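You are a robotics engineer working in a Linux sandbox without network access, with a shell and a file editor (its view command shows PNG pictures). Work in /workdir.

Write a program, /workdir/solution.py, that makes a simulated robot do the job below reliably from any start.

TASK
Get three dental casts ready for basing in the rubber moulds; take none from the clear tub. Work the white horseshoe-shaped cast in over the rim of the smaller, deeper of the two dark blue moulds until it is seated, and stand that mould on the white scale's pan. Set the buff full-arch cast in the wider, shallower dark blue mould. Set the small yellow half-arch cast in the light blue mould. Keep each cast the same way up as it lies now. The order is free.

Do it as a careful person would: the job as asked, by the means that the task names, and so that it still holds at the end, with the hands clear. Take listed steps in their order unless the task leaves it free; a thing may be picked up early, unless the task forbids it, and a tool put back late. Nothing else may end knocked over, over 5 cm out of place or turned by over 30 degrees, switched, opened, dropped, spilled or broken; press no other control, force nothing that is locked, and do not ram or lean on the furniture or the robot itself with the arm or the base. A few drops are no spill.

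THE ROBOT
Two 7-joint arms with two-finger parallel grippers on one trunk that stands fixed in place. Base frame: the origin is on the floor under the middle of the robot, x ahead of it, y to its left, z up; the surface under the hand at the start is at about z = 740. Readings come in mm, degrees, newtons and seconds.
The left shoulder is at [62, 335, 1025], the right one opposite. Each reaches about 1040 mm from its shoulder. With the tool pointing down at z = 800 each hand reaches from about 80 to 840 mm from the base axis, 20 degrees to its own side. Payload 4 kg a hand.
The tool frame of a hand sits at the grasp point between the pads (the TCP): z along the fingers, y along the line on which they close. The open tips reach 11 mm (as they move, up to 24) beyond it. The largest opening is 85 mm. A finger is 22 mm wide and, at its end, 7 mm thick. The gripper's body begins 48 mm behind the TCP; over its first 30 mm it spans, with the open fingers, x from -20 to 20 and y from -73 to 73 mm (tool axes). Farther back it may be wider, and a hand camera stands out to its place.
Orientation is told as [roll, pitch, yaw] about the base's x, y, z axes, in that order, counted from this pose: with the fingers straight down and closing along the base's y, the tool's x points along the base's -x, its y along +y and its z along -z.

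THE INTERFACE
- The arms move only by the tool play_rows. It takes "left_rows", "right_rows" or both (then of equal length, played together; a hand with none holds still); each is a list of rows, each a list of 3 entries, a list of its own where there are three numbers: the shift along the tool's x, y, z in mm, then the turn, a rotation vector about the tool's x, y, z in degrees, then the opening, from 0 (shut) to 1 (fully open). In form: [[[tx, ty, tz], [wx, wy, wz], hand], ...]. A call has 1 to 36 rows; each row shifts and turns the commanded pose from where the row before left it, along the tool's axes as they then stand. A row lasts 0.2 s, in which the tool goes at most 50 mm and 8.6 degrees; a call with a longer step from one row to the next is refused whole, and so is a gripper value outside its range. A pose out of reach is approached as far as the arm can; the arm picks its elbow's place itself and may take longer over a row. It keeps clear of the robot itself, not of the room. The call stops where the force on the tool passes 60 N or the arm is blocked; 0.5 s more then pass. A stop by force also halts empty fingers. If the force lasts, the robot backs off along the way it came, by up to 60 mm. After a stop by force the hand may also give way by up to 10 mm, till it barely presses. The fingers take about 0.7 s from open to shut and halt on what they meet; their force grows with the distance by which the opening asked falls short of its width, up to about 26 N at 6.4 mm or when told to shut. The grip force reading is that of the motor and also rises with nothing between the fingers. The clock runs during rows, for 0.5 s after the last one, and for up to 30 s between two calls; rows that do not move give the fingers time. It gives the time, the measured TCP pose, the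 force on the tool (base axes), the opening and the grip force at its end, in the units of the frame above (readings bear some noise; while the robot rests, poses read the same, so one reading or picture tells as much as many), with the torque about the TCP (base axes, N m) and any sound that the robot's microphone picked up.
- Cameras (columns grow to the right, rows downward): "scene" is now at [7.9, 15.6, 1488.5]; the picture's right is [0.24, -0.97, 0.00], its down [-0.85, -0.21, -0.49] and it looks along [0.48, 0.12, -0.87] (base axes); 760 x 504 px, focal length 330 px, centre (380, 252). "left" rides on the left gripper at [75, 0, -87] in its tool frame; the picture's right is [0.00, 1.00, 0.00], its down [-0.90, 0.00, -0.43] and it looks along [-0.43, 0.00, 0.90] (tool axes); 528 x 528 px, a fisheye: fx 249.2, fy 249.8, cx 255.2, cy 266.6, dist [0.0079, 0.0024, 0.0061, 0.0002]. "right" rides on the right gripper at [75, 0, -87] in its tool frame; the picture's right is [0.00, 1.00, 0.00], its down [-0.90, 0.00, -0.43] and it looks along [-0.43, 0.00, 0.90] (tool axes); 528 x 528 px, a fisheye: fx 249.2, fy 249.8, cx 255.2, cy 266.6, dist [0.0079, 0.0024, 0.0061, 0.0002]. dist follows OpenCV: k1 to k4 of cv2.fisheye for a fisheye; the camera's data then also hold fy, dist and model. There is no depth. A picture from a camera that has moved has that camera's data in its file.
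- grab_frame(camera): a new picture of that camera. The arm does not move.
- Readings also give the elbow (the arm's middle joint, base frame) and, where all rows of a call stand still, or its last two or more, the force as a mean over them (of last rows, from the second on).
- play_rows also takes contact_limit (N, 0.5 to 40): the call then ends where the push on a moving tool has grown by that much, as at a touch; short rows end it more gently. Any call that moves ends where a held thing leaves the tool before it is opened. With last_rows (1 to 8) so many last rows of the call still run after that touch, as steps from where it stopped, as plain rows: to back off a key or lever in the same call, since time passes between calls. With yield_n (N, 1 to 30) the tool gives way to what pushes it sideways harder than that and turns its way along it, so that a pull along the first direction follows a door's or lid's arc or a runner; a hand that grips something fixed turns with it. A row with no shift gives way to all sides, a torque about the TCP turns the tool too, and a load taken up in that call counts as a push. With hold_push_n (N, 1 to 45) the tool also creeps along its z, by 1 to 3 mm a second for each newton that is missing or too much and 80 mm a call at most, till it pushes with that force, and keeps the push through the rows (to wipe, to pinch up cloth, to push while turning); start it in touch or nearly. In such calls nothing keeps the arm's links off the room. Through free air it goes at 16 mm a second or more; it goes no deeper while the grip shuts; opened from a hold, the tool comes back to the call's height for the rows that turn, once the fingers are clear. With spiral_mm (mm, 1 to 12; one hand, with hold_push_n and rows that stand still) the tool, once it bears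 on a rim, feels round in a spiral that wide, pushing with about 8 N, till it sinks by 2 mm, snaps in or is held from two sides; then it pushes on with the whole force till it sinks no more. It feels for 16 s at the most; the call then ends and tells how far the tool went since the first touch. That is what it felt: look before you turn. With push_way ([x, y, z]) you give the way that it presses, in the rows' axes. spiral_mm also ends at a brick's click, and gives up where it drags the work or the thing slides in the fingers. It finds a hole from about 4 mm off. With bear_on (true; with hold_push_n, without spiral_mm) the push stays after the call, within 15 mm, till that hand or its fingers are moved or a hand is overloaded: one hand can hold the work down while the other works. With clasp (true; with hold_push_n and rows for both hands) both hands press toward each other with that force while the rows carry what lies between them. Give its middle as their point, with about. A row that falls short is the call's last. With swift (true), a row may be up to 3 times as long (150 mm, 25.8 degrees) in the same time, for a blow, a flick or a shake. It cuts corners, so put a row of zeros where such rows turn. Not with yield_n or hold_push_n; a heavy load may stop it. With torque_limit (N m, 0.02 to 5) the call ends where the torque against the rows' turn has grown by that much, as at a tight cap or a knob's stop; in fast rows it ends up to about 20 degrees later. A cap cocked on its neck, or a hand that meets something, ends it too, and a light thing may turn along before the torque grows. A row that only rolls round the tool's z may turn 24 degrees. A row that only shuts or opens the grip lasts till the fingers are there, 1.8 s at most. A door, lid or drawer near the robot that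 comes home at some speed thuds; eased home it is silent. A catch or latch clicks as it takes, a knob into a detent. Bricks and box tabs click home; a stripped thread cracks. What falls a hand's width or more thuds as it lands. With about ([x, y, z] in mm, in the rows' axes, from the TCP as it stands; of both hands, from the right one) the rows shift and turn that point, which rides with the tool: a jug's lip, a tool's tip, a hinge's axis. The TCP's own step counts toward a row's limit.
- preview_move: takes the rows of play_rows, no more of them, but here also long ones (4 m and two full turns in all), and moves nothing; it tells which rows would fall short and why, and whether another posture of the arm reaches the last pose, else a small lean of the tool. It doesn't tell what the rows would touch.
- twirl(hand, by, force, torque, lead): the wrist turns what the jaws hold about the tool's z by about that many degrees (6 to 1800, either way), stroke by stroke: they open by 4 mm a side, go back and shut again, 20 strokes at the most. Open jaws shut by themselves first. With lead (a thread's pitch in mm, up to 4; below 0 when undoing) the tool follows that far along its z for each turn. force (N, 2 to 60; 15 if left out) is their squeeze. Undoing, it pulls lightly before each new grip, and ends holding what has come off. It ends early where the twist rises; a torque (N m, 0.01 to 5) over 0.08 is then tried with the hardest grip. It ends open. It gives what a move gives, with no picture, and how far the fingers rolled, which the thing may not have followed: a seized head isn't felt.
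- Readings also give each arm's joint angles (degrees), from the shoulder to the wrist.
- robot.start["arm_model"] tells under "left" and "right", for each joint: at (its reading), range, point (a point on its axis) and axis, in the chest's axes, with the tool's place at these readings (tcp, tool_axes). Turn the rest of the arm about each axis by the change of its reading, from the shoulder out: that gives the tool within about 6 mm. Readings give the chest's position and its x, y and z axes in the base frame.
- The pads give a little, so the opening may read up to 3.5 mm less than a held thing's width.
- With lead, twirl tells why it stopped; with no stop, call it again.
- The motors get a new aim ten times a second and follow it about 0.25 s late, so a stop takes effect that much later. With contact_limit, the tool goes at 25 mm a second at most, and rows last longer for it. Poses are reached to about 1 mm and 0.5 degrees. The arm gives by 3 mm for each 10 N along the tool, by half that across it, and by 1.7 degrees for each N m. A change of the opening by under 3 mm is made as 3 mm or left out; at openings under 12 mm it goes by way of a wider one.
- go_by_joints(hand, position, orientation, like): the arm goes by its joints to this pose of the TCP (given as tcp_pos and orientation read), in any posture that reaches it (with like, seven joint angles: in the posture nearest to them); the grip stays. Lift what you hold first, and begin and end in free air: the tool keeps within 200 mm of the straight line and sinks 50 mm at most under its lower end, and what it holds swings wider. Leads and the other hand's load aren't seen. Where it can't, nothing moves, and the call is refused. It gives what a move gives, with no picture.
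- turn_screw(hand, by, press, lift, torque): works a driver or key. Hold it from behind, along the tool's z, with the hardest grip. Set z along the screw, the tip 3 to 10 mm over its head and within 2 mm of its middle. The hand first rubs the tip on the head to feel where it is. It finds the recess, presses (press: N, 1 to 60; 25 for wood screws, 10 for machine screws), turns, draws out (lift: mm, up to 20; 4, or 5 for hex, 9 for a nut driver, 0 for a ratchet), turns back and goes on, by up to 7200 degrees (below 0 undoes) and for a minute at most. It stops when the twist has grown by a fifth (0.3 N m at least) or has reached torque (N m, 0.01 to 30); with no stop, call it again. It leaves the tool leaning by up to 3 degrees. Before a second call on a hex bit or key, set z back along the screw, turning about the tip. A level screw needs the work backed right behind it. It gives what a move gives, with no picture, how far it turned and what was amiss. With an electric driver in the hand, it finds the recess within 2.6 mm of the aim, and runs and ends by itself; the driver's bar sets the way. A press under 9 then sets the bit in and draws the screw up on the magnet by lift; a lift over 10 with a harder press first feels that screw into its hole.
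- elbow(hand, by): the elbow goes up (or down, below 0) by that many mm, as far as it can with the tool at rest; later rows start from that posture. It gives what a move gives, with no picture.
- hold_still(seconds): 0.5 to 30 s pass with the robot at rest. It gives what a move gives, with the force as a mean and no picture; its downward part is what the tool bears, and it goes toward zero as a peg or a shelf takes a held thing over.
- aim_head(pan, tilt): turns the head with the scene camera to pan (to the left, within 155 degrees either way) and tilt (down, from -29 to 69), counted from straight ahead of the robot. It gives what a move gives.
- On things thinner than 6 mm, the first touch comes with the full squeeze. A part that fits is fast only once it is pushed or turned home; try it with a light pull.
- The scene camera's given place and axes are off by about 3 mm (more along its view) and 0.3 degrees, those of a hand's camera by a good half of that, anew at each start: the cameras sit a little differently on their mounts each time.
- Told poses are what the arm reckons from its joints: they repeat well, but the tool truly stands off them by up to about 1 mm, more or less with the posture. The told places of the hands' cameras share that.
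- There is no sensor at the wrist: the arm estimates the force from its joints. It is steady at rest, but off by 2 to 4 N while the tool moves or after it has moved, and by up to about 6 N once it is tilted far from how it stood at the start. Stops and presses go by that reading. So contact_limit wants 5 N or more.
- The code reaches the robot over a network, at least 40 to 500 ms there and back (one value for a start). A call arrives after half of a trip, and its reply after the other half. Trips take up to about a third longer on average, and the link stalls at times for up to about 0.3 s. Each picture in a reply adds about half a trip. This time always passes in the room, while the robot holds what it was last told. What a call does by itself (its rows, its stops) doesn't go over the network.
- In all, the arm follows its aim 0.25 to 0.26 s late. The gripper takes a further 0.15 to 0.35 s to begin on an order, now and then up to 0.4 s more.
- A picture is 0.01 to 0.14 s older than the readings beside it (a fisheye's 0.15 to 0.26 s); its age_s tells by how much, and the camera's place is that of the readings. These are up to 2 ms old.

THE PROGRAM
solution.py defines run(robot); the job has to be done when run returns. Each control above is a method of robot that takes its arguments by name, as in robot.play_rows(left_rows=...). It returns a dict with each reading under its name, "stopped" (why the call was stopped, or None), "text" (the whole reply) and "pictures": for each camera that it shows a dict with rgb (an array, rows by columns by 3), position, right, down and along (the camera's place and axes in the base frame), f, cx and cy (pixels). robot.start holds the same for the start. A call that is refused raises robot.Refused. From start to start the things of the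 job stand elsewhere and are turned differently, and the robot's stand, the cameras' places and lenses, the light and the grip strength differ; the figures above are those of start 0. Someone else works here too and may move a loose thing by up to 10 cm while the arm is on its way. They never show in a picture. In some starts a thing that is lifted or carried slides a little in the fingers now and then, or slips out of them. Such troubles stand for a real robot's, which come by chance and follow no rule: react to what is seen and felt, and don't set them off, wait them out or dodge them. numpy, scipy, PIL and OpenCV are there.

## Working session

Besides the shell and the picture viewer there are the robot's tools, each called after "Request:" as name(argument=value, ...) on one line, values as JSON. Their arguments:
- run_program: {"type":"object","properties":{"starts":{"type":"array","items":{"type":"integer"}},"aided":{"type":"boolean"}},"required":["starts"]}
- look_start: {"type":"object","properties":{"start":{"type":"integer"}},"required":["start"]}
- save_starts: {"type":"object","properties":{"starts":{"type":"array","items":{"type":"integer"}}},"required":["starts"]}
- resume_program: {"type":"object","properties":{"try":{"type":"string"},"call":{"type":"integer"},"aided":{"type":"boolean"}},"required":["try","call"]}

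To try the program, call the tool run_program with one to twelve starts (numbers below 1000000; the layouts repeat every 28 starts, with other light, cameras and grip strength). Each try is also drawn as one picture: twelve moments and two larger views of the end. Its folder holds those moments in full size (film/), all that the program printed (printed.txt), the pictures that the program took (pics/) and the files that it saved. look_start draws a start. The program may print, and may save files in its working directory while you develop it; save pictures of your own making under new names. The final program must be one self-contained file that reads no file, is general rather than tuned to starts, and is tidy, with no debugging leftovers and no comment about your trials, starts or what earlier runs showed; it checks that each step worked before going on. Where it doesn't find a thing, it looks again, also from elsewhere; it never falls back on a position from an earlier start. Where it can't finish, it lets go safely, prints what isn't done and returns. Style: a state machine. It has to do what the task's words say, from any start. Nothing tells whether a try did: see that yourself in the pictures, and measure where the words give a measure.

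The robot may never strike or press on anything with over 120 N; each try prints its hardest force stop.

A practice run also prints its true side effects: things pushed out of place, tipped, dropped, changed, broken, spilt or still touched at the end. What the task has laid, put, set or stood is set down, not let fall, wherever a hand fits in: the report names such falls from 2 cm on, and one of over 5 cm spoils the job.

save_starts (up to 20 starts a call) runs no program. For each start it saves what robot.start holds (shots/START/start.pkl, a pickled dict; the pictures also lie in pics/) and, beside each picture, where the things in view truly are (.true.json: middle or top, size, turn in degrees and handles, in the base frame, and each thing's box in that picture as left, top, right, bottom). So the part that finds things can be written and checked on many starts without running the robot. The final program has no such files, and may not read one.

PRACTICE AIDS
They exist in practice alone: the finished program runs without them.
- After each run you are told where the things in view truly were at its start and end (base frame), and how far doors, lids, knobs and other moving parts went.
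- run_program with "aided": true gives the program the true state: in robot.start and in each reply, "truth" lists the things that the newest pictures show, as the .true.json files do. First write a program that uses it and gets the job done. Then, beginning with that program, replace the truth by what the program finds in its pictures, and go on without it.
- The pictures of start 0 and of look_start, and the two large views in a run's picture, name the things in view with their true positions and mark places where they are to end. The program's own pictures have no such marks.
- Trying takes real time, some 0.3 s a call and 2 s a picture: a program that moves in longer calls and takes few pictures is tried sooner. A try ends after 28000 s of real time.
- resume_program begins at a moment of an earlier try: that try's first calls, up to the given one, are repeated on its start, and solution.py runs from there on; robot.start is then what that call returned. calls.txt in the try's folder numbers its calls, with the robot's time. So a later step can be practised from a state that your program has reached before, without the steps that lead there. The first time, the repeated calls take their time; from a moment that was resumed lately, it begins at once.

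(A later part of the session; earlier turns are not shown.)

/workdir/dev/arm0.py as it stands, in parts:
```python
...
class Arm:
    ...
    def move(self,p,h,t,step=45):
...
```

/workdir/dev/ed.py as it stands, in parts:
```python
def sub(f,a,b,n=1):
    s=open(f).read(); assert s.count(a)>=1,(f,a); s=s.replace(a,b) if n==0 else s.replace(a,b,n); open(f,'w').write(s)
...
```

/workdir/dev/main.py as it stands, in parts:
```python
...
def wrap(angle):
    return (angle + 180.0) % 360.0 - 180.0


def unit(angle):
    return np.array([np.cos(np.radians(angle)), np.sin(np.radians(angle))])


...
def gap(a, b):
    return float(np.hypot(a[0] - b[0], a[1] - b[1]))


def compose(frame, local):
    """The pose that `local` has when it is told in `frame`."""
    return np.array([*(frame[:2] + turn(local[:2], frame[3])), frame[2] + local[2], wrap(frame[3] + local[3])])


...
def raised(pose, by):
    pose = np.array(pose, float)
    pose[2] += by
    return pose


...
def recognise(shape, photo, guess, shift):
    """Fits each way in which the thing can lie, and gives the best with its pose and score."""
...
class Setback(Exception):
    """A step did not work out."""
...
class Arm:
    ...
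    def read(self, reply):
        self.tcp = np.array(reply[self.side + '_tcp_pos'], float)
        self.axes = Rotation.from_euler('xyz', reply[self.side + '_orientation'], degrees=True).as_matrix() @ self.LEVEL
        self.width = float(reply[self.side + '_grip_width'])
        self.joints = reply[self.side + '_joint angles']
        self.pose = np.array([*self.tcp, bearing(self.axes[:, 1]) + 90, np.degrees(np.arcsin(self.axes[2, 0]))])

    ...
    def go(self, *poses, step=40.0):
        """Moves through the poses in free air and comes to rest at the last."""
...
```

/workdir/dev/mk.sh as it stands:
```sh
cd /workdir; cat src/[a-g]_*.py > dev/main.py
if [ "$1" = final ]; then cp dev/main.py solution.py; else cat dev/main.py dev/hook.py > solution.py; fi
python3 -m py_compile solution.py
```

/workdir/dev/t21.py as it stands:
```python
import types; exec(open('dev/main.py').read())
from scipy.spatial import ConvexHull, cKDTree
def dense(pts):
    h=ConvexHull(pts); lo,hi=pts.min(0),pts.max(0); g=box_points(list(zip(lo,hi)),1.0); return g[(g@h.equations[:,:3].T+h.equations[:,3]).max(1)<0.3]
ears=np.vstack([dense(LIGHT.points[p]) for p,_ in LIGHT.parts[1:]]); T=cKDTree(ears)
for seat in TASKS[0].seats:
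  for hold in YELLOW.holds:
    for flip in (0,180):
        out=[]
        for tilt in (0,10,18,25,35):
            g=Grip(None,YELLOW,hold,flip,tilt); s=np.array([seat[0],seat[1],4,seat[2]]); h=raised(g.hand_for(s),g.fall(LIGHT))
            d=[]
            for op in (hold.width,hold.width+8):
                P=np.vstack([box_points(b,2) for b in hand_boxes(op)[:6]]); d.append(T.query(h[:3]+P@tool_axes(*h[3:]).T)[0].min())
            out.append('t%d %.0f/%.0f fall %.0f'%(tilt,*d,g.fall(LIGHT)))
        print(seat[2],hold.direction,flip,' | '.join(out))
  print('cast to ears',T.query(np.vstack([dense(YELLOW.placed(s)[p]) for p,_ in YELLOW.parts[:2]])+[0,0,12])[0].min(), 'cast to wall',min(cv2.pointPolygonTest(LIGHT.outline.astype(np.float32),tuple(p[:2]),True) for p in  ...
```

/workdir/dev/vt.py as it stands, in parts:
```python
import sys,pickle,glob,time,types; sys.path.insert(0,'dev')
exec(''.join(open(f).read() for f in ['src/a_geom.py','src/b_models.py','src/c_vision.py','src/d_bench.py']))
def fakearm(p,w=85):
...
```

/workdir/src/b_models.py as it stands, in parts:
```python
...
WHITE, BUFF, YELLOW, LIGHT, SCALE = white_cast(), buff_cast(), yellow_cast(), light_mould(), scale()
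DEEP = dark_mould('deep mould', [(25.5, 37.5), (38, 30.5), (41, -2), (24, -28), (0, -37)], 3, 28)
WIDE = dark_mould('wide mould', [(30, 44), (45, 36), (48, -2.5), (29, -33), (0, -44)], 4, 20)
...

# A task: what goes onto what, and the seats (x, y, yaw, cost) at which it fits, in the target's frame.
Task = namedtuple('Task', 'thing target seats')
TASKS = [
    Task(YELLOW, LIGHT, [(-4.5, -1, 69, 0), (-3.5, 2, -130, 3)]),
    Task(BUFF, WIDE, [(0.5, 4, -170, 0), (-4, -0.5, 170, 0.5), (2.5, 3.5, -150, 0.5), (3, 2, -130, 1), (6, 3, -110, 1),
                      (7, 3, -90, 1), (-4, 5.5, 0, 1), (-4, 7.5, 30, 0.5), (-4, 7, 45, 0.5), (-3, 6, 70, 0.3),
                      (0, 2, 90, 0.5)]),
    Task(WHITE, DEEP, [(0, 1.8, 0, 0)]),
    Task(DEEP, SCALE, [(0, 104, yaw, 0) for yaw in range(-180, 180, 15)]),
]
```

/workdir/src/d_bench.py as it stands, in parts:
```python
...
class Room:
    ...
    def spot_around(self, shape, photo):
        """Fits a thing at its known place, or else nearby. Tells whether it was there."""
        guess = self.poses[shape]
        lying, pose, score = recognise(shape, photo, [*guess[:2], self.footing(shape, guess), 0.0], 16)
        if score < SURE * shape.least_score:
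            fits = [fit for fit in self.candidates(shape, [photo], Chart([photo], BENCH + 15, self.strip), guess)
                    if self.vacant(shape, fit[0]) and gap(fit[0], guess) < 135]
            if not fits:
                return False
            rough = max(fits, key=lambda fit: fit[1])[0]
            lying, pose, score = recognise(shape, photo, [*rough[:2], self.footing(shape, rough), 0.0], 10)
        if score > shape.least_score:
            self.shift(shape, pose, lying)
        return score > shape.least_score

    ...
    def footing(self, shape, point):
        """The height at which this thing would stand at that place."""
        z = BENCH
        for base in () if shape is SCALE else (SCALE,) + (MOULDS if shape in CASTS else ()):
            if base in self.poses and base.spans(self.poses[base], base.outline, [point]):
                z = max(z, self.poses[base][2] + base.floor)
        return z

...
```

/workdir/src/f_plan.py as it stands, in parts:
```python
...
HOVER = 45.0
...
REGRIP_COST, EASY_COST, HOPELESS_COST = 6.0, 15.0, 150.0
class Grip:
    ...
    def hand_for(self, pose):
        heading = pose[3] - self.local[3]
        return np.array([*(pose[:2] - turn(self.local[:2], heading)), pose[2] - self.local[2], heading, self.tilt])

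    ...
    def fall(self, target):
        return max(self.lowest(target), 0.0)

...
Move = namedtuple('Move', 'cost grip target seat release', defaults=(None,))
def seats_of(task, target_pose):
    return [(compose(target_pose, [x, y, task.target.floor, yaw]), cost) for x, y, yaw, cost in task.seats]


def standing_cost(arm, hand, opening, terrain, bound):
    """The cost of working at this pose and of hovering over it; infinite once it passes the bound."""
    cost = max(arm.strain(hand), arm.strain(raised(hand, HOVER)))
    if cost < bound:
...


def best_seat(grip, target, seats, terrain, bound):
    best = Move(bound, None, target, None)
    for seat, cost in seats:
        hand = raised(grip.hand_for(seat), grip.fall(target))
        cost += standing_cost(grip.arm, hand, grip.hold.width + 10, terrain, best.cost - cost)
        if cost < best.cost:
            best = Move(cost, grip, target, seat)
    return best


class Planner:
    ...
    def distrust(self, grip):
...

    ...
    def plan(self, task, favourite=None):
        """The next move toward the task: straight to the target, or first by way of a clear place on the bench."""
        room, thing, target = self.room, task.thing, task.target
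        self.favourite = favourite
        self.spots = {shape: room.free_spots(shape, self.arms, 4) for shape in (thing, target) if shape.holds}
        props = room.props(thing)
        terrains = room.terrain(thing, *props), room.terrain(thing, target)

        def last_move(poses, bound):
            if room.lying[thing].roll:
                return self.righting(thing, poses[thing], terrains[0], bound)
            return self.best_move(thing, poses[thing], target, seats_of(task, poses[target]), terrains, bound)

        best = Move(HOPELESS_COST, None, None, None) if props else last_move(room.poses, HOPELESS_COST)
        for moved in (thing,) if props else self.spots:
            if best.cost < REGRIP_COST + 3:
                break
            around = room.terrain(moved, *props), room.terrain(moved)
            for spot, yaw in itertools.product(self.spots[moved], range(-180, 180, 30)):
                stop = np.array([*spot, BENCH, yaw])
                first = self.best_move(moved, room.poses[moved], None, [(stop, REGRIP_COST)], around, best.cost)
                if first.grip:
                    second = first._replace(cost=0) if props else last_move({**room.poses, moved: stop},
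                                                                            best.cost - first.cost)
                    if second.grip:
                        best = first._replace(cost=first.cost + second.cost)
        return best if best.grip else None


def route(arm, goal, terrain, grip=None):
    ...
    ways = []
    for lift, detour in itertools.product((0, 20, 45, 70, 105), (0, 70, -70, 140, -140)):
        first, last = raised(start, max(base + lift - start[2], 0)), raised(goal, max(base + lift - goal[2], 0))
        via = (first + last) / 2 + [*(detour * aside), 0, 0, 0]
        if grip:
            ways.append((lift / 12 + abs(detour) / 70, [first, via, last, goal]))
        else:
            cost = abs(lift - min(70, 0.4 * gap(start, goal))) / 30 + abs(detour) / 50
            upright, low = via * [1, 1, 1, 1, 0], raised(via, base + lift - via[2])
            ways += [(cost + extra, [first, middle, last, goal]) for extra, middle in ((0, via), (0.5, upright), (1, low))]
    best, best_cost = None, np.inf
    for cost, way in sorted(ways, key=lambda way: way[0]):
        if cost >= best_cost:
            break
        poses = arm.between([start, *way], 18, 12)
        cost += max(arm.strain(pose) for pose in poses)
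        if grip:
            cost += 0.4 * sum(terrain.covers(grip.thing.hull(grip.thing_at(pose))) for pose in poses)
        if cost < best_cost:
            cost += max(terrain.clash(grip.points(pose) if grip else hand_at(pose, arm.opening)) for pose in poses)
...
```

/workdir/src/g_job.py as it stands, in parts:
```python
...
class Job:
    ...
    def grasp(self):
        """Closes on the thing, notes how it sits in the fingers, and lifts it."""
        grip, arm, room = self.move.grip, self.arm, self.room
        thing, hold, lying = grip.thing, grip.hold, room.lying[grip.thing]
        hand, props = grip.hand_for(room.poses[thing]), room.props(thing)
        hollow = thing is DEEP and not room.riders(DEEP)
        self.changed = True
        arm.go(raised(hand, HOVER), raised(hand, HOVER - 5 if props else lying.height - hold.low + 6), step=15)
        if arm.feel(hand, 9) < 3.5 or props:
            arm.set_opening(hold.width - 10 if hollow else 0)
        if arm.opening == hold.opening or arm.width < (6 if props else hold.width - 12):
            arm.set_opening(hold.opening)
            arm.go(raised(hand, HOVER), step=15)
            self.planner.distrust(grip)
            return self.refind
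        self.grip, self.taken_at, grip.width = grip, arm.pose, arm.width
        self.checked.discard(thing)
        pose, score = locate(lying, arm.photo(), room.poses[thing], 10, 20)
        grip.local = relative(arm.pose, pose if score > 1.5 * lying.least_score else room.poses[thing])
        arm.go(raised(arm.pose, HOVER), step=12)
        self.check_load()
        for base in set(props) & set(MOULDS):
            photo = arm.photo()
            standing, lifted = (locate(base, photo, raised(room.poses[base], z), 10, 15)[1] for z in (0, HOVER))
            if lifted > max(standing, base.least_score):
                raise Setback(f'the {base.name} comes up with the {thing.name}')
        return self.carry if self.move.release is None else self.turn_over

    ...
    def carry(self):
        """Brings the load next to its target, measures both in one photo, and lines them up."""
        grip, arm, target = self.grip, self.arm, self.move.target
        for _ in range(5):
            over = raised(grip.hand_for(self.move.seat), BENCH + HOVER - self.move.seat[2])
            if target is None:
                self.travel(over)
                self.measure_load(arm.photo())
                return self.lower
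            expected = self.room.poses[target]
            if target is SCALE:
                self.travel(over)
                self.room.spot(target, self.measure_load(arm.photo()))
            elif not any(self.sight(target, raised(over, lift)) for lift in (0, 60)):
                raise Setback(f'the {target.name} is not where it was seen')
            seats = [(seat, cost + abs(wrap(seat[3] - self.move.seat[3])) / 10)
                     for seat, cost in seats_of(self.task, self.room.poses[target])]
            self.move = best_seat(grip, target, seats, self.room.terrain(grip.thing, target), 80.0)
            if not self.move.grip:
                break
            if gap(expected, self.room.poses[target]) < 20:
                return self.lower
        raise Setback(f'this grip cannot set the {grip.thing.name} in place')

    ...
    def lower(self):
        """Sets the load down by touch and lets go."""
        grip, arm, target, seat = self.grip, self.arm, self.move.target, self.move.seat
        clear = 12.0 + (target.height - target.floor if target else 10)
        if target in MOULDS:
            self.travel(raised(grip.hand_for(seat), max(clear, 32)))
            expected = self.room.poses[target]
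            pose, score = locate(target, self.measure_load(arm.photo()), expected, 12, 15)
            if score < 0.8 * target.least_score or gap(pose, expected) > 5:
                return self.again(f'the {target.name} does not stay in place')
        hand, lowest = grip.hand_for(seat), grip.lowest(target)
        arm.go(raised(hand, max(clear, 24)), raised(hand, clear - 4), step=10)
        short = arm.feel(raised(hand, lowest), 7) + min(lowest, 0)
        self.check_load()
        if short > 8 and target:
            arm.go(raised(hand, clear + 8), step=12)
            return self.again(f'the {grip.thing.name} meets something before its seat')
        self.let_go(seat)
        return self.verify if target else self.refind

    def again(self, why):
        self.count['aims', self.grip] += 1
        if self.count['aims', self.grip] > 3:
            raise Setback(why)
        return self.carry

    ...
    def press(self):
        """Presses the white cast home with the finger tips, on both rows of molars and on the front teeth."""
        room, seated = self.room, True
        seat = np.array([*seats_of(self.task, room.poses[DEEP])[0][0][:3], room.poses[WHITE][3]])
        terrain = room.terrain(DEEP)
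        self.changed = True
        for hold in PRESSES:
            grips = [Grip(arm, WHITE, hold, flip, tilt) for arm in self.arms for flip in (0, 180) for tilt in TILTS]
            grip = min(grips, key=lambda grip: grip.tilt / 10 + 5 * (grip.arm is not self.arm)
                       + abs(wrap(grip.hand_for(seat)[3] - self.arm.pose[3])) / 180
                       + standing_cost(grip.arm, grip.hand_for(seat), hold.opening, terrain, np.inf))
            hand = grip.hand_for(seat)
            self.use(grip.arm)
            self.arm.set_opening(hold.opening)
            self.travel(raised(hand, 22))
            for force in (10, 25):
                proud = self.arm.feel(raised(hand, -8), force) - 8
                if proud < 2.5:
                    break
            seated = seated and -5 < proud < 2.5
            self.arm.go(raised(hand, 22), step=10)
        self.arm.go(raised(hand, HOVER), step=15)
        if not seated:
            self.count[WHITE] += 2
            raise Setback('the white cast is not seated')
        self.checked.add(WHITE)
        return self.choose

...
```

```bash
cd /workdir && cat > /tmp/e1.py <<'EOF'
exec(open('dev/ed.py').read())
sub('src/b_models.py',"""# A task: what goes onto what, and the seats (x, y, yaw, cost) at which it fits, in the target's frame.
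Task = namedtuple('Task', 'thing target seats')
TASKS = [
    Task(YELLOW, LIGHT, [(-4.5, -1, 69, 0), (-3.5, 2, -130, 3)]),
    Task(BUFF, WIDE, [(0.5, 4, -170, 0), (-4, -0.5, 170, 0.5), (2.5, 3.5, -150, 0.5), (3, 2, -130, 1), (6, 3, -110, 1),
                      (7, 3, -90, 1), (-4, 5.5, 0, 1), (-4, 7.5, 30, 0.5), (-4, 7, 45, 0.5), (-3, 6, 70, 0.3),
                      (0, 2, 90, 0.5)]),
    Task(WHITE, DEEP, [(0, 1.8, 0, 0)]),
    Task(DEEP, SCALE, [(0, 104, yaw, 0) for yaw in range(-180, 180, 15)]),
]""","""# A seat: the pose at which a thing fits, a cost, and the hold that would bring a finger down on the mould's ears.
Seat = namedtuple('Seat', 'pose cost barred', defaults=(0, None))
# A task: what goes onto what, and the seats for it, each with its x, y and yaw in the target's frame.
Task = namedtuple('Task', 'thing target seats')
TASKS = [
    Task(YELLOW, LIGHT, [Seat((-5.5, -2.5, 69), 0, YELLOW.holds[1]), Seat((-3.5, 2, -130), 2, YELLOW.holds[0])]),
    Task(BUFF, WIDE, [Seat((0.5, 4, -170)), Seat((-4, -0.5, 170), 0.5), Seat((2.5, 3.5, -150), 0.5),
                      Seat((3, 2, -130), 1), Seat((6, 3, -110), 1), Seat((7, 3, -90), 1), Seat((-4, 5.5, 0), 1),
                      Seat((-4, 7.5, 30), 0.5), Seat((-4, 7, 45), 0.5), Seat((-3, 6, 70), 0.3), Seat((0, 2, 90), 0.5)]),
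    Task(WHITE, DEEP, [Seat((0, 1.8, 0))]),
    Task(DEEP, SCALE, [Seat((0, 104, yaw)) for yaw in range(-180, 180, 15)]),
]""")
sub('src/f_plan.py',"""    return [(compose(target_pose, [x, y, task.target.floor, yaw]), cost) for x, y, yaw, cost in task.seats]""",
"""    return [seat._replace(pose=compose(target_pose, np.insert(seat.pose, 2, task.target.floor))) for seat in task.seats]""")
sub('src/f_plan.py',"""    for seat, cost in seats:
        hand = raised(grip.hand_for(seat), grip.fall(target))
        cost += standing_cost(grip.arm, hand, grip.hold.width + 10, terrain, best.cost - cost)
        if cost < best.cost:
            best = Move(cost, grip, target, seat)
""","""    for pose, cost, barred in seats:
        if grip.hold is not barred:
            hand = raised(grip.hand_for(pose), grip.fall(target))
            cost += standing_cost(grip.arm, hand, grip.hold.width + 10, terrain, best.cost - cost)
            best = Move(cost, grip, target, pose) if cost < best.cost else best
""")
sub('src/f_plan.py',"[(stop, REGRIP_COST)]","[Seat(stop, REGRIP_COST)]")
sub('src/f_plan.py',"""            upright, low = via * [1, 1, 1, 1, 0], raised(via, base + lift - via[2])
            ways += [(cost + extra, [first, middle, last, goal]) for extra, middle in ((0, via), (0.5, upright), (1, low))]
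""","""            upright, low = via * [1, 1, 1, 1, 0], raised(via, base + lift - via[2])
            for extra, middle in ((0, via), (0.5, upright), (1, low)):
                ways.append((cost + extra, [first, middle, last, goal]))
""")
sub('src/g_job.py',"""            seats = [(seat, cost + abs(wrap(seat[3] - self.move.seat[3])) / 10)
                     for seat, cost in seats_of(self.task, self.room.poses[target])]""",
"""            seats = [seat._replace(cost=seat.cost + abs(wrap(seat.pose[3] - self.move.seat[3])) / 10)
                     for seat in seats_of(self.task, self.room.poses[target])]""")
sub('src/g_job.py',"seats_of(self.task, room.poses[DEEP])[0][0][:3]","seats_of(self.task, room.poses[DEEP])[0].pose[:3]")
sub('src/g_job.py',"""            arm.go(raised(hand, HOVER), step=15)
            self.planner.distrust(grip)
            return self.refind
""","""            arm.go(raised(hand, HOVER), step=15)
            raise Setback(f'the fingers find no hold on the {thing.name}')
""")
sub('src/g_job.py',"""        grip, arm, target, seat = self.grip, self.arm, self.move.target, self.move.seat
        clear =""","""        grip, arm, target, seat = self.grip, self.arm, self.move.target, self.move.seat
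        retries = self.count['aims', grip]
        if retries > 1:
            seat = compose(seat, [*(2.5 * unit(120 * retries)), 0, 0])
        clear =""")
sub('src/g_job.py',"if self.count['aims', self.grip] > 3:","if self.count['aims', self.grip] > 4:")
sub('src/d_bench.py',"""            if not fits:
                return False
            rough = max(fits, key=lambda fit: fit[1])[0]
            lying, pose, score = recognise(shape, photo, [*rough[:2], self.footing(shape, rough), 0.0], 10)
""","""            if fits:
                rough = max(fits, key=lambda fit: fit[1])[0]
                lying, pose, score = recognise(shape, photo, [*rough[:2], self.footing(shape, rough), 0.0], 10)
            elif gap(pose, guess) > 8 or abs(wrap(pose[3] - guess[3])) > 12:
                return False
""")
EOF
python3 /tmp/e1.py && sh dev/mk.sh && grep -n "np.insert" -r src && sed -i 's/for seat in TASKS\[0\].seats:/for seat in [s.pose for s in TASKS[0].seats]:/' dev/t21.py && python3 dev/t21.py; awk 'length>120{print FILENAME": "FNR}' src/*.py
```

```text
src/f_plan.py:51:    return [seat._replace(pose=compose(target_pose, np.insert(seat.pose, 2, task.target.floor))) for seat in task.seats]
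69 0 0 t0 4/1 fall 12 | t10 4/1 fall 12 | t18 4/1 fall 12 | t25 4/1 fall 12 | t35 4/2 fall 12
69 0 180 t0 4/1 fall 12 | t10 4/0 fall 12 | t18 3/0 fall 12 | t25 3/1 fall 12 | t35 3/3 fall 12
69 98 0 t0 1/1 fall 12 | t10 2/2 fall 12 | t18 4/4 fall 12 | t25 3/3 fall 12 | t35 2/1 fall 12
69 98 180 t0 1/1 fall 12 | t10 0/0 fall 12 | t18 0/0 fall 12 | t25 0/0 fall 12 | t35 0/0 fall 12
cast to ears 9.274299968513251 cast to wall 8.154411757465718
-130 0 0 t0 0/0 fall 12 | t10 0/0 fall 12 | t18 0/0 fall 12 | t25 0/0 fall 12 | t35 0/0 fall 12
-130 0 180 t0 0/0 fall 12 | t10 0/0 fall 12 | t18 0/0 fall 12 | t25 0/0 fall 12 | t35 0/0 fall 12
-130 98 0 t0 16/18 fall 12 | t10 14/17 fall 12 | t18 12/16 fall 12 | t25 13/16 fall 12 | t35 14/17 fall 12
-130 98 180 t0 16/18 fall 12 | t10 18/20 fall 12 | t18 20/22 fall 12 | t25 19/21 fall 12 | t35 14/17 fall 12
cast to ears 5.93614926748959 cast to wall 8.100715949594111
```

Request:
run_program(starts=[128,129,130,131,132,133,134,135])

```text
start 128: the program ran to its end; ended at 193 s after 109 calls; force stops 0; side effects: none; picture: runs/026_start128/film.png
truly, at the start (base frame, mm): white lower cast middle [683.0, 274.0, 752.0], turned -59.0 degrees; medium base former middle [377.0, 283.0, 754.0], turned -88.0 degrees; kitchen scale pan top [608.0, -150.0, 758.0], turned -90.0 degrees; buff upper cast middle [468.0, 280.0, 754.0], turned -15.0 degrees; large base former middle [668.0, 77.0, 750.0], turned -92.0 degrees; numbered yellow part cast middle [450.0, 140.0, 751.0], turned 136.0 degrees; small base former middle [457.0, 4.0, 756.0], turned -164.0 degrees; hollow printed model middle [456.0, 443.0, 754.0], turned -90.0 degrees; white cast scrap middle [592.0, 506.0, 767.0], turned -66.0 degrees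; yellow cast scrap middle [628.0, 495.0, 774.0], turned -121.0 degrees; yellow cast scrap middle [645.0, 474.0, 778.0], turned -130.0 degrees; printed arch model middle [488.0, 562.0, 751.0], turned -90.0 degrees; blue impression tray middle [651.0, 521.0, 782.0], turned 139.0 degrees; buff cast scrap middle [624.0, 517.0, 765.0], turned -144.0 degrees; yellow upper cast middle [635.0, 483.0, 757.0], turned 33.0 degrees; yellow cast scrap middle [622.0, 544.0, 772.0], turned -146.0 degrees
truly, at the end (base frame, mm): white lower cast middle [606.0, -147.0, 773.0], turned 92.0 degrees; medium base former middle [609.0, -147.0, 772.0], turned 92.0 degrees; kitchen scale pan top [608.0, -150.0, 758.0], turned -90.0 degrees; buff upper cast middle [675.0, 78.0, 758.0], turned -22.0 degrees; large base former middle [668.0, 77.0, 750.0], turned -92.0 degrees; numbered yellow part cast middle [463.0, 9.0, 755.0], turned -94.0 degrees; small base former middle [457.0, 4.0, 756.0], turned -164.0 degrees; hollow printed model middle [456.0, 443.0, 754.0], turned -90.0 degrees; printed arch model middle [488.0, 562.0, 751.0], turned -90.0 degrees; white cast scrap middle [592.0, 506.0, 767.0], turned -66.0 degrees; handpiece middle [484.0, 698.0, 753.0], turned 53.0 degrees; yellow cast scrap middle [628.0, 495.0, 774.0], turned -121.0 degrees; yellow cast scrap middle [622.0, 544.0, 772.0], turned -146.0 degrees; blue impression tray middle [651.0, 521.0, 782.0], turned 139.0 degrees; yellow cast scrap middle [641.0, 544.0, 784.0], turned -157.0 degrees; yellow cast scrap middle [645.0, 474.0, 778.0], turned -130.0 degrees
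truly, parts that move: collet ring turns from 0 (shut) to 60 (open) degrees: 0 at the start, 0 to 0 on the way, 0 at the end; kitchen scale tare button slides from 0 (shut) to 2 (open) mm: -0 at the start, -0 to -0 on the way, -0 at the end
Done: the three casts are in their moulds, and the deep mould stands on the scale.

start 129: the program ran to its end; ended at 248 s after 109 calls; force stops 0; side effects: none; picture: runs/026_start129/film.png
truly, at the start (base frame, mm): white lower cast middle [490.0, 195.0, 752.0], turned 147.0 degrees; medium base former middle [637.0, 135.0, 754.0], turned 174.0 degrees; kitchen scale pan top [608.0, -200.0, 758.0], turned -90.0 degrees; buff upper cast middle [760.0, 290.0, 754.0], turned -55.0 degrees; large base former middle [796.0, -65.0, 750.0], turned -112.0 degrees; numbered yellow part cast middle [461.0, 333.0, 751.0], turned -111.0 degrees; small base former middle [602.0, -33.0, 756.0], turned 29.0 degrees; kitchen scale middle [590.0, -200.0, 749.0], turned -90.0 degrees; kitchen scale tare button middle [504.0, -255.0, 759.0], slid to -0.0 (shut 0.0, open 2.0); hollow printed model middle [456.0, 393.0, 754.0], turned -90.0 degrees; yellow cast scrap middle [645.0, 424.0, 778.0], turned -130.0 degrees; white cast scrap middle [592.0, 456.0, 767.0], turned -66.0 degrees; yellow cast scrap middle [628.0, 445.0, 774.0], turned -121.0 degrees; yellow upper cast middle [635.0, 433.0, 757.0], turned 33.0 degrees; blue impression tray middle [651.0, 471.0, 782.0], turned 139.0 degrees; buff cast scrap middle [624.0, 467.0, 765.0], turned -144.0 degrees
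truly, at the end (base frame, mm): white lower cast middle [608.0, -198.0, 773.0], turned 102.0 degrees; medium base former middle [608.0, -197.0, 772.0], turned 107.0 degrees; kitchen scale pan top [608.0, -200.0, 758.0], turned -90.0 degrees; buff upper cast middle [801.0, -63.0, 758.0], turned -113.0 degrees; large base former middle [796.0, -65.0, 750.0], turned -112.0 degrees; numbered yellow part cast middle [597.0, -36.0, 755.0], turned 100.0 degrees; small base former middle [602.0, -31.0, 756.0], turned 29.0 degrees; hollow printed model middle [456.0, 393.0, 754.0], turned -90.0 degrees; printed arch model middle [488.0, 512.0, 751.0], turned -90.0 degrees; collet ring middle [488.0, 644.0, 753.0], turned to 0.0 degrees (shut 0.0, open 60.0); handpiece middle [484.0, 648.0, 753.0], turned 53.0 degrees; white cast scrap middle [592.0, 456.0, 767.0], turned -66.0 degrees; kitchen scale tare button middle [504.0, -255.0, 759.0], slid to -0.0 (shut 0.0, open 2.0); yellow cast scrap middle [622.0, 494.0, 772.0], turned -146.0 degrees; yellow cast scrap middle [628.0, 445.0, 774.0], turned -121.0 degrees; yellow cast scrap middle [641.0, 494.0, 784.0], turned -157.0 degrees
truly, parts that move: kitchen scale tare button slides from 0 (shut) to 2 (open) mm: -0 at the start, -0 to -0 on the way, -0 at the end; collet ring turns from 0 (shut) to 60 (open) degrees: 0 at the start, 0 to 0 on the way, 0 at the end
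Done: the three casts are in their moulds, and the deep mould stands on the scale.

start 130: the program ran to its end; ended at 355 s after 196 calls; force stops 0; side effects: upper cast tipped; picture: runs/026_start130/film.png
truly, at the start (base frame, mm): white lower cast middle [461.0, 345.0, 752.0], turned 138.0 degrees; medium base former middle [519.0, 200.0, 754.0], turned 87.0 degrees; kitchen scale pan top [558.0, -150.0, 758.0], turned -90.0 degrees; buff upper cast middle [602.0, 356.0, 754.0], turned 5.0 degrees; large base former middle [800.0, -77.0, 750.0], turned 146.0 degrees; numbered yellow part cast middle [416.0, 205.0, 751.0], turned 176.0 degrees; small base former middle [409.0, 59.0, 756.0], turned -91.0 degrees; blue impression tray middle [601.0, 521.0, 782.0], turned 139.0 degrees; yellow cast scrap middle [591.0, 544.0, 784.0], turned -157.0 degrees; yellow cast scrap middle [578.0, 495.0, 774.0], turned -121.0 degrees; yellow cast scrap middle [595.0, 474.0, 778.0], turned -130.0 degrees; white cast scrap middle [542.0, 506.0, 767.0], turned -66.0 degrees; yellow cast scrap middle [572.0, 544.0, 772.0], turned -146.0 degrees; buff cast scrap middle [574.0, 517.0, 765.0], turned -144.0 degrees; clear tub middle [604.0, 515.0, 774.0], turned -148.0 degrees; yellow cast scrap middle [622.0, 532.0, 766.0], turned -77.0 degrees
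truly, at the end (base frame, mm): white lower cast middle [556.0, -147.0, 773.0], turned 89.0 degrees; medium base former middle [559.0, -148.0, 772.0], turned 89.0 degrees; kitchen scale pan top [558.0, -150.0, 758.0], turned -90.0 degrees; buff upper cast middle [584.0, 85.0, 764.0], turned -174.0 degrees; large base former middle [800.0, -78.0, 750.0], turned 146.0 degrees; numbered yellow part cast middle [406.0, 65.0, 755.0], turned -20.0 degrees; small base former middle [410.0, 59.0, 756.0], turned -91.0 degrees; hollow printed model middle [406.0, 443.0, 754.0], turned -90.0 degrees; printed arch model middle [438.0, 562.0, 751.0], turned -90.0 degrees; white cast scrap middle [542.0, 506.0, 767.0], turned -66.0 degrees; yellow cast scrap middle [578.0, 495.0, 774.0], turned -121.0 degrees; yellow cast scrap middle [572.0, 544.0, 772.0], turned -146.0 degrees; blue impression tray middle [601.0, 521.0, 782.0], turned 139.0 degrees; yellow cast scrap middle [595.0, 474.0, 778.0], turned -130.0 degrees; yellow cast scrap middle [591.0, 544.0, 784.0], turned -157.0 degrees; collet ring middle [438.0, 694.0, 753.0], turned to 0.0 degrees (shut 0.0, open 60.0)
truly, parts that move: kitchen scale tare button slides from 0 (shut) to 2 (open) mm: -0 at the start, -0 to -0 on the way, -0 at the end; collet ring turns from 0 (shut) to 60 (open) degrees: 0 at the start, 0 to 0 on the way, 0 at the end
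Setback: the left arm was stopped: stopped in row 20 (left hand): the held thing left the tool; the commanded pose is now the measured one
Setback: the buff cast is not where the hand left it
Not done: the buff cast is not set in place on the wide mould.

start 131: the program ran to its end; ended at 272 s after 125 calls; force stops 0; side effects: none; picture: runs/026_start131/film.png
truly, at the start (base frame, mm): white lower cast middle [382.0, 226.0, 752.0], turned 78.0 degrees; medium base former middle [511.0, 316.0, 754.0], turned 173.0 degrees; kitchen scale pan top [608.0, -200.0, 758.0], turned -90.0 degrees; buff upper cast middle [652.0, 327.0, 754.0], turned -86.0 degrees; large base former middle [811.0, -124.0, 750.0], turned 59.0 degrees; numbered yellow part cast middle [472.0, 172.0, 751.0], turned 172.0 degrees; small base former middle [388.0, -87.0, 756.0], turned -71.0 degrees; blue impression tray middle [651.0, 471.0, 782.0], turned 139.0 degrees; yellow cast scrap middle [641.0, 494.0, 784.0], turned -157.0 degrees; yellow cast scrap middle [622.0, 494.0, 772.0], turned -146.0 degrees; yellow cast scrap middle [628.0, 445.0, 774.0], turned -121.0 degrees; white cast scrap middle [592.0, 456.0, 767.0], turned -66.0 degrees; yellow cast scrap middle [645.0, 424.0, 778.0], turned -130.0 degrees; buff cast scrap middle [624.0, 467.0, 765.0], turned -144.0 degrees; clear tub middle [654.0, 465.0, 774.0], turned -148.0 degrees; yellow cast scrap middle [672.0, 482.0, 766.0], turned -77.0 degrees
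truly, at the end (base frame, mm): white lower cast middle [608.0, -198.0, 773.0], turned 134.0 degrees; medium base former middle [610.0, -197.0, 772.0], turned 135.0 degrees; kitchen scale pan top [608.0, -200.0, 758.0], turned -90.0 degrees; buff upper cast middle [807.0, -120.0, 758.0], turned -114.0 degrees; large base former middle [811.0, -124.0, 750.0], turned 59.0 degrees; numbered yellow part cast middle [384.0, -85.0, 755.0], turned -3.0 degrees; small base former middle [388.0, -88.0, 756.0], turned -71.0 degrees; hollow printed model middle [456.0, 393.0, 754.0], turned -90.0 degrees; printed arch model middle [488.0, 512.0, 751.0], turned -90.0 degrees; collet ring middle [488.0, 644.0, 753.0], turned to 0.0 degrees (shut 0.0, open 60.0); handpiece middle [484.0, 648.0, 753.0], turned 53.0 degrees; white cast scrap middle [592.0, 456.0, 767.0], turned -66.0 degrees; kitchen scale tare button middle [504.0, -255.0, 759.0], slid to -0.0 (shut 0.0, open 2.0); yellow cast scrap middle [622.0, 494.0, 772.0], turned -146.0 degrees; yellow cast scrap middle [628.0, 445.0, 774.0], turned -121.0 degrees; yellow cast scrap middle [641.0, 494.0, 784.0], turned -157.0 degrees
truly, parts that move: collet ring turns from 0 (shut) to 60 (open) degrees: 0 at the start, 0 to 0 on the way, 0 at the end; kitchen scale tare button slides from 0 (shut) to 2 (open) mm: -0 at the start, -0 to -0 on the way, -0 at the end
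Done: the three casts are in their moulds, and the deep mould stands on the scale.

start 132: the program ran to its end; ended at 524 s after 251 calls; force stops 0; side effects: none; picture: runs/026_start132/film.png
truly, at the start (base frame, mm): white lower cast middle [620.0, 305.0, 752.0], turned 128.0 degrees; medium base former middle [738.0, 223.0, 754.0], turned -104.0 degrees; kitchen scale pan top [608.0, -200.0, 758.0], turned -90.0 degrees; buff upper cast middle [446.0, 279.0, 754.0], turned 112.0 degrees; large base former middle [737.0, -33.0, 750.0], turned 92.0 degrees; numbered yellow part cast middle [563.0, 77.0, 751.0], turned -150.0 degrees; small base former middle [386.0, -173.0, 756.0], turned 65.0 degrees; kitchen scale tare button middle [504.0, -255.0, 759.0], slid to -0.0 (shut 0.0, open 2.0); yellow cast scrap middle [645.0, 424.0, 778.0], turned -130.0 degrees; kitchen scale middle [590.0, -200.0, 749.0], turned -90.0 degrees; white cast scrap middle [592.0, 456.0, 767.0], turned -66.0 degrees; yellow cast scrap middle [628.0, 445.0, 774.0], turned -121.0 degrees; hollow printed model middle [456.0, 393.0, 754.0], turned -90.0 degrees; blue impression tray middle [651.0, 471.0, 782.0], turned 139.0 degrees; yellow upper cast middle [635.0, 433.0, 757.0], turned 33.0 degrees; buff cast scrap middle [624.0, 467.0, 765.0], turned -144.0 degrees
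truly, at the end (base frame, mm): white lower cast middle [811.0, 212.0, 755.0], turned -98.0 degrees; medium base former middle [809.0, 213.0, 754.0], turned -99.0 degrees; kitchen scale pan top [608.0, -200.0, 758.0], turned -90.0 degrees; buff upper cast middle [731.0, -36.0, 758.0], turned 121.0 degrees; large base former middle [737.0, -33.0, 750.0], turned 92.0 degrees; numbered yellow part cast middle [385.0, -179.0, 755.0], turned 141.0 degrees; small base former middle [386.0, -173.0, 756.0], turned 65.0 degrees; hollow printed model middle [456.0, 393.0, 754.0], turned -90.0 degrees; printed arch model middle [488.0, 512.0, 751.0], turned -90.0 degrees; collet ring middle [488.0, 644.0, 753.0], turned to 0.0 degrees (shut 0.0, open 60.0); handpiece middle [484.0, 648.0, 753.0], turned 53.0 degrees; white cast scrap middle [592.0, 456.0, 767.0], turned -66.0 degrees; kitchen scale tare button middle [504.0, -255.0, 759.0], slid to -0.0 (shut 0.0, open 2.0); yellow cast scrap middle [622.0, 494.0, 772.0], turned -146.0 degrees; yellow cast scrap middle [628.0, 445.0, 774.0], turned -121.0 degrees; buff cast scrap middle [624.0, 467.0, 765.0], turned -144.0 degrees
truly, parts that move: kitchen scale tare button slides from 0 (shut) to 2 (open) mm: -0 at the start, -0 to -0 on the way, -0 at the end; collet ring turns from 0 (shut) to 60 (open) degrees: 0 at the start, 0 to 0 on the way, 0 at the end
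Setback: the left arm was stopped: stopped in row 10 (left hand): the held thing left the tool; the commanded pose is now the measured one
Setback: the left arm was stopped: stopped in row 11 (left hand): the held thing left the tool; the commanded pose is now the measured one
Setback: this grip cannot set the white cast in place
Not done: the deep mould is not set in place on the scale.

start 133: the program ran to its end; ended at 209 s after 109 calls; force stops 0; side effects: none; picture: runs/026_start133/film.png
truly, at the start (base frame, mm): white lower cast middle [461.0, 320.0, 752.0], turned 169.0 degrees; medium base former middle [391.0, 226.0, 754.0], turned -86.0 degrees; kitchen scale pan top [608.0, -200.0, 758.0], turned -90.0 degrees; buff upper cast middle [792.0, 224.0, 754.0], turned -118.0 degrees; large base former middle [679.0, -16.0, 750.0], turned -172.0 degrees; numbered yellow part cast middle [668.0, 126.0, 751.0], turned -2.0 degrees; small base former middle [511.0, -26.0, 756.0], turned -46.0 degrees; yellow cast scrap middle [645.0, 424.0, 778.0], turned -130.0 degrees; yellow cast scrap middle [627.0, 446.0, 774.0], turned -121.0 degrees; blue impression tray middle [651.0, 472.0, 782.0], turned 139.0 degrees; white cast scrap middle [592.0, 456.0, 767.0], turned -66.0 degrees; yellow upper cast middle [635.0, 433.0, 757.0], turned 33.0 degrees; buff cast scrap middle [623.0, 467.0, 765.0], turned -144.0 degrees; yellow cast scrap middle [641.0, 495.0, 784.0], turned -157.0 degrees; hollow printed model middle [456.0, 393.0, 754.0], turned -90.0 degrees; kitchen scale middle [590.0, -200.0, 749.0], turned -90.0 degrees
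truly, at the end (base frame, mm): white lower cast middle [604.0, -200.0, 773.0], turned 89.0 degrees; medium base former middle [607.0, -200.0, 772.0], turned 90.0 degrees; kitchen scale pan top [608.0, -200.0, 758.0], turned -90.0 degrees; buff upper cast middle [682.0, -23.0, 758.0], turned -107.0 degrees; large base former middle [679.0, -16.0, 750.0], turned -172.0 degrees; numbered yellow part cast middle [506.0, -26.0, 755.0], turned 22.0 degrees; small base former middle [511.0, -26.0, 756.0], turned -46.0 degrees; hollow printed model middle [456.0, 393.0, 754.0], turned -90.0 degrees; printed arch model middle [488.0, 512.0, 751.0], turned -90.0 degrees; collet ring middle [488.0, 644.0, 753.0], turned to 0.0 degrees (shut 0.0, open 60.0); handpiece middle [484.0, 648.0, 753.0], turned 53.0 degrees; white cast scrap middle [592.0, 456.0, 767.0], turned -66.0 degrees; kitchen scale tare button middle [504.0, -255.0, 759.0], slid to -0.0 (shut 0.0, open 2.0); yellow cast scrap middle [622.0, 494.0, 772.0], turned -146.0 degrees; yellow cast scrap middle [627.0, 446.0, 774.0], turned -121.0 degrees; yellow cast scrap middle [641.0, 495.0, 784.0], turned -157.0 degrees
truly, parts that move: collet ring turns from 0 (shut) to 60 (open) degrees: 0 at the start, 0 to 0 on the way, 0 at the end; kitchen scale tare button slides from 0 (shut) to 2 (open) mm: -0 at the start, -0 to -0 on the way, -0 at the end
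Done: the three casts are in their moulds, and the deep mould stands on the scale.

start 134: the program ran to its end; ended at 228 s after 108 calls; force stops 0; side effects: none; picture: runs/026_start134/film.png
truly, at the start (base frame, mm): white lower cast middle [520.0, 271.0, 752.0], turned -134.0 degrees; medium base former middle [657.0, 180.0, 754.0], turned 87.0 degrees; kitchen scale pan top [658.0, -150.0, 758.0], turned -90.0 degrees; buff upper cast middle [840.0, 334.0, 754.0], turned -126.0 degrees; large base former middle [834.0, 28.0, 750.0], turned -84.0 degrees; numbered yellow part cast middle [666.0, 316.0, 751.0], turned -35.0 degrees; small base former middle [441.0, -98.0, 756.0], turned -25.0 degrees; hollow printed model middle [506.0, 443.0, 754.0], turned -90.0 degrees; white cast scrap middle [642.0, 506.0, 767.0], turned -66.0 degrees; yellow cast scrap middle [695.0, 474.0, 778.0], turned -130.0 degrees; yellow cast scrap middle [678.0, 495.0, 774.0], turned -121.0 degrees; blue impression tray middle [701.0, 521.0, 782.0], turned 139.0 degrees; buff cast scrap middle [674.0, 517.0, 765.0], turned -144.0 degrees; yellow upper cast middle [685.0, 483.0, 757.0], turned 33.0 degrees; printed arch model middle [538.0, 562.0, 751.0], turned -90.0 degrees; yellow cast scrap middle [691.0, 544.0, 784.0], turned -157.0 degrees
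truly, at the end (base frame, mm): white lower cast middle [657.0, -151.0, 773.0], turned 120.0 degrees; medium base former middle [659.0, -151.0, 772.0], turned 121.0 degrees; kitchen scale pan top [658.0, -150.0, 758.0], turned -90.0 degrees; buff upper cast middle [839.0, 33.0, 758.0], turned -84.0 degrees; large base former middle [834.0, 27.0, 750.0], turned -84.0 degrees; numbered yellow part cast middle [436.0, -100.0, 755.0], turned 43.0 degrees; small base former middle [441.0, -98.0, 756.0], turned -25.0 degrees; hollow printed model middle [506.0, 443.0, 754.0], turned -90.0 degrees; printed arch model middle [538.0, 562.0, 751.0], turned -90.0 degrees; white cast scrap middle [642.0, 506.0, 767.0], turned -66.0 degrees; collet ring middle [538.0, 694.0, 753.0], turned to 0.0 degrees (shut 0.0, open 60.0); handpiece middle [534.0, 698.0, 753.0], turned 53.0 degrees; yellow cast scrap middle [678.0, 495.0, 774.0], turned -121.0 degrees; yellow cast scrap middle [672.0, 544.0, 772.0], turned -146.0 degrees; kitchen scale tare button middle [554.0, -205.0, 759.0], slid to -0.0 (shut 0.0, open 2.0); blue impression tray middle [701.0, 521.0, 782.0], turned 139.0 degrees
truly, parts that move: collet ring turns from 0 (shut) to 60 (open) degrees: 0 at the start, 0 to 0 on the way, 0 at the end; kitchen scale tare button slides from 0 (shut) to 2 (open) mm: -0 at the start, -0 to -0 on the way, -0 at the end
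Done: the three casts are in their moulds, and the deep mould stands on the scale.

start 135: the program ran to its end; ended at 213 s after 111 calls; force stops 0; side effects: none; picture: runs/026_start135/film.png
truly, at the start (base frame, mm): white lower cast middle [658.0, 109.0, 752.0], turned 7.0 degrees; medium base former middle [549.0, 120.0, 754.0], turned 40.0 degrees; kitchen scale pan top [608.0, -250.0, 758.0], turned -90.0 degrees; buff upper cast middle [804.0, 176.0, 754.0], turned -55.0 degrees; large base former middle [820.0, -169.0, 750.0], turned -124.0 degrees; numbered yellow part cast middle [455.0, 149.0, 751.0], turned 169.0 degrees; small base former middle [457.0, -73.0, 756.0], turned 86.0 degrees; kitchen scale tare button middle [504.0, -305.0, 759.0], slid to -0.0 (shut 0.0, open 2.0); kitchen scale middle [590.0, -250.0, 749.0], turned -90.0 degrees; hollow printed model middle [456.0, 343.0, 754.0], turned -90.0 degrees; yellow cast scrap middle [645.0, 374.0, 778.0], turned -130.0 degrees; white cast scrap middle [592.0, 406.0, 767.0], turned -66.0 degrees; yellow cast scrap middle [627.0, 396.0, 774.0], turned -121.0 degrees; yellow upper cast middle [635.0, 383.0, 757.0], turned 33.0 degrees; blue impression tray middle [651.0, 422.0, 782.0], turned 139.0 degrees; buff cast scrap middle [623.0, 417.0, 765.0], turned -144.0 degrees
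truly, at the end (base frame, mm): white lower cast middle [604.0, -250.0, 773.0], turned 92.0 degrees; medium base former middle [606.0, -250.0, 772.0], turned 90.0 degrees; kitchen scale pan top [608.0, -250.0, 758.0], turned -90.0 degrees; buff upper cast middle [823.0, -171.0, 758.0], turned -34.0 degrees; large base former middle [820.0, -169.0, 750.0], turned -124.0 degrees; numbered yellow part cast middle [459.0, -78.0, 755.0], turned 159.0 degrees; small base former middle [457.0, -73.0, 756.0], turned 86.0 degrees; printed arch model middle [488.0, 462.0, 751.0], turned -90.0 degrees; hollow printed model middle [456.0, 343.0, 754.0], turned -90.0 degrees; handpiece middle [484.0, 598.0, 753.0], turned 53.0 degrees; collet ring middle [488.0, 594.0, 753.0], turned to 0.0 degrees (shut 0.0, open 60.0); kitchen scale tare button middle [504.0, -305.0, 759.0], slid to -0.0 (shut 0.0, open 2.0); white cast scrap middle [592.0, 406.0, 767.0], turned -66.0 degrees; yellow cast scrap middle [622.0, 444.0, 772.0], turned -146.0 degrees; yellow cast scrap middle [641.0, 445.0, 784.0], turned -157.0 degrees; yellow cast scrap middle [627.0, 396.0, 774.0], turned -121.0 degrees
truly, parts that move: kitchen scale tare button slides from 0 (shut) to 2 (open) mm: -0 at the start, -0 to -0 on the way, -0 at the end; collet ring turns from 0 (shut) to 60 (open) degrees: 0 at the start, 0 to 0 on the way, 0 at the end
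Done: the three casts are in their moulds, and the deep mould stands on the scale.
```

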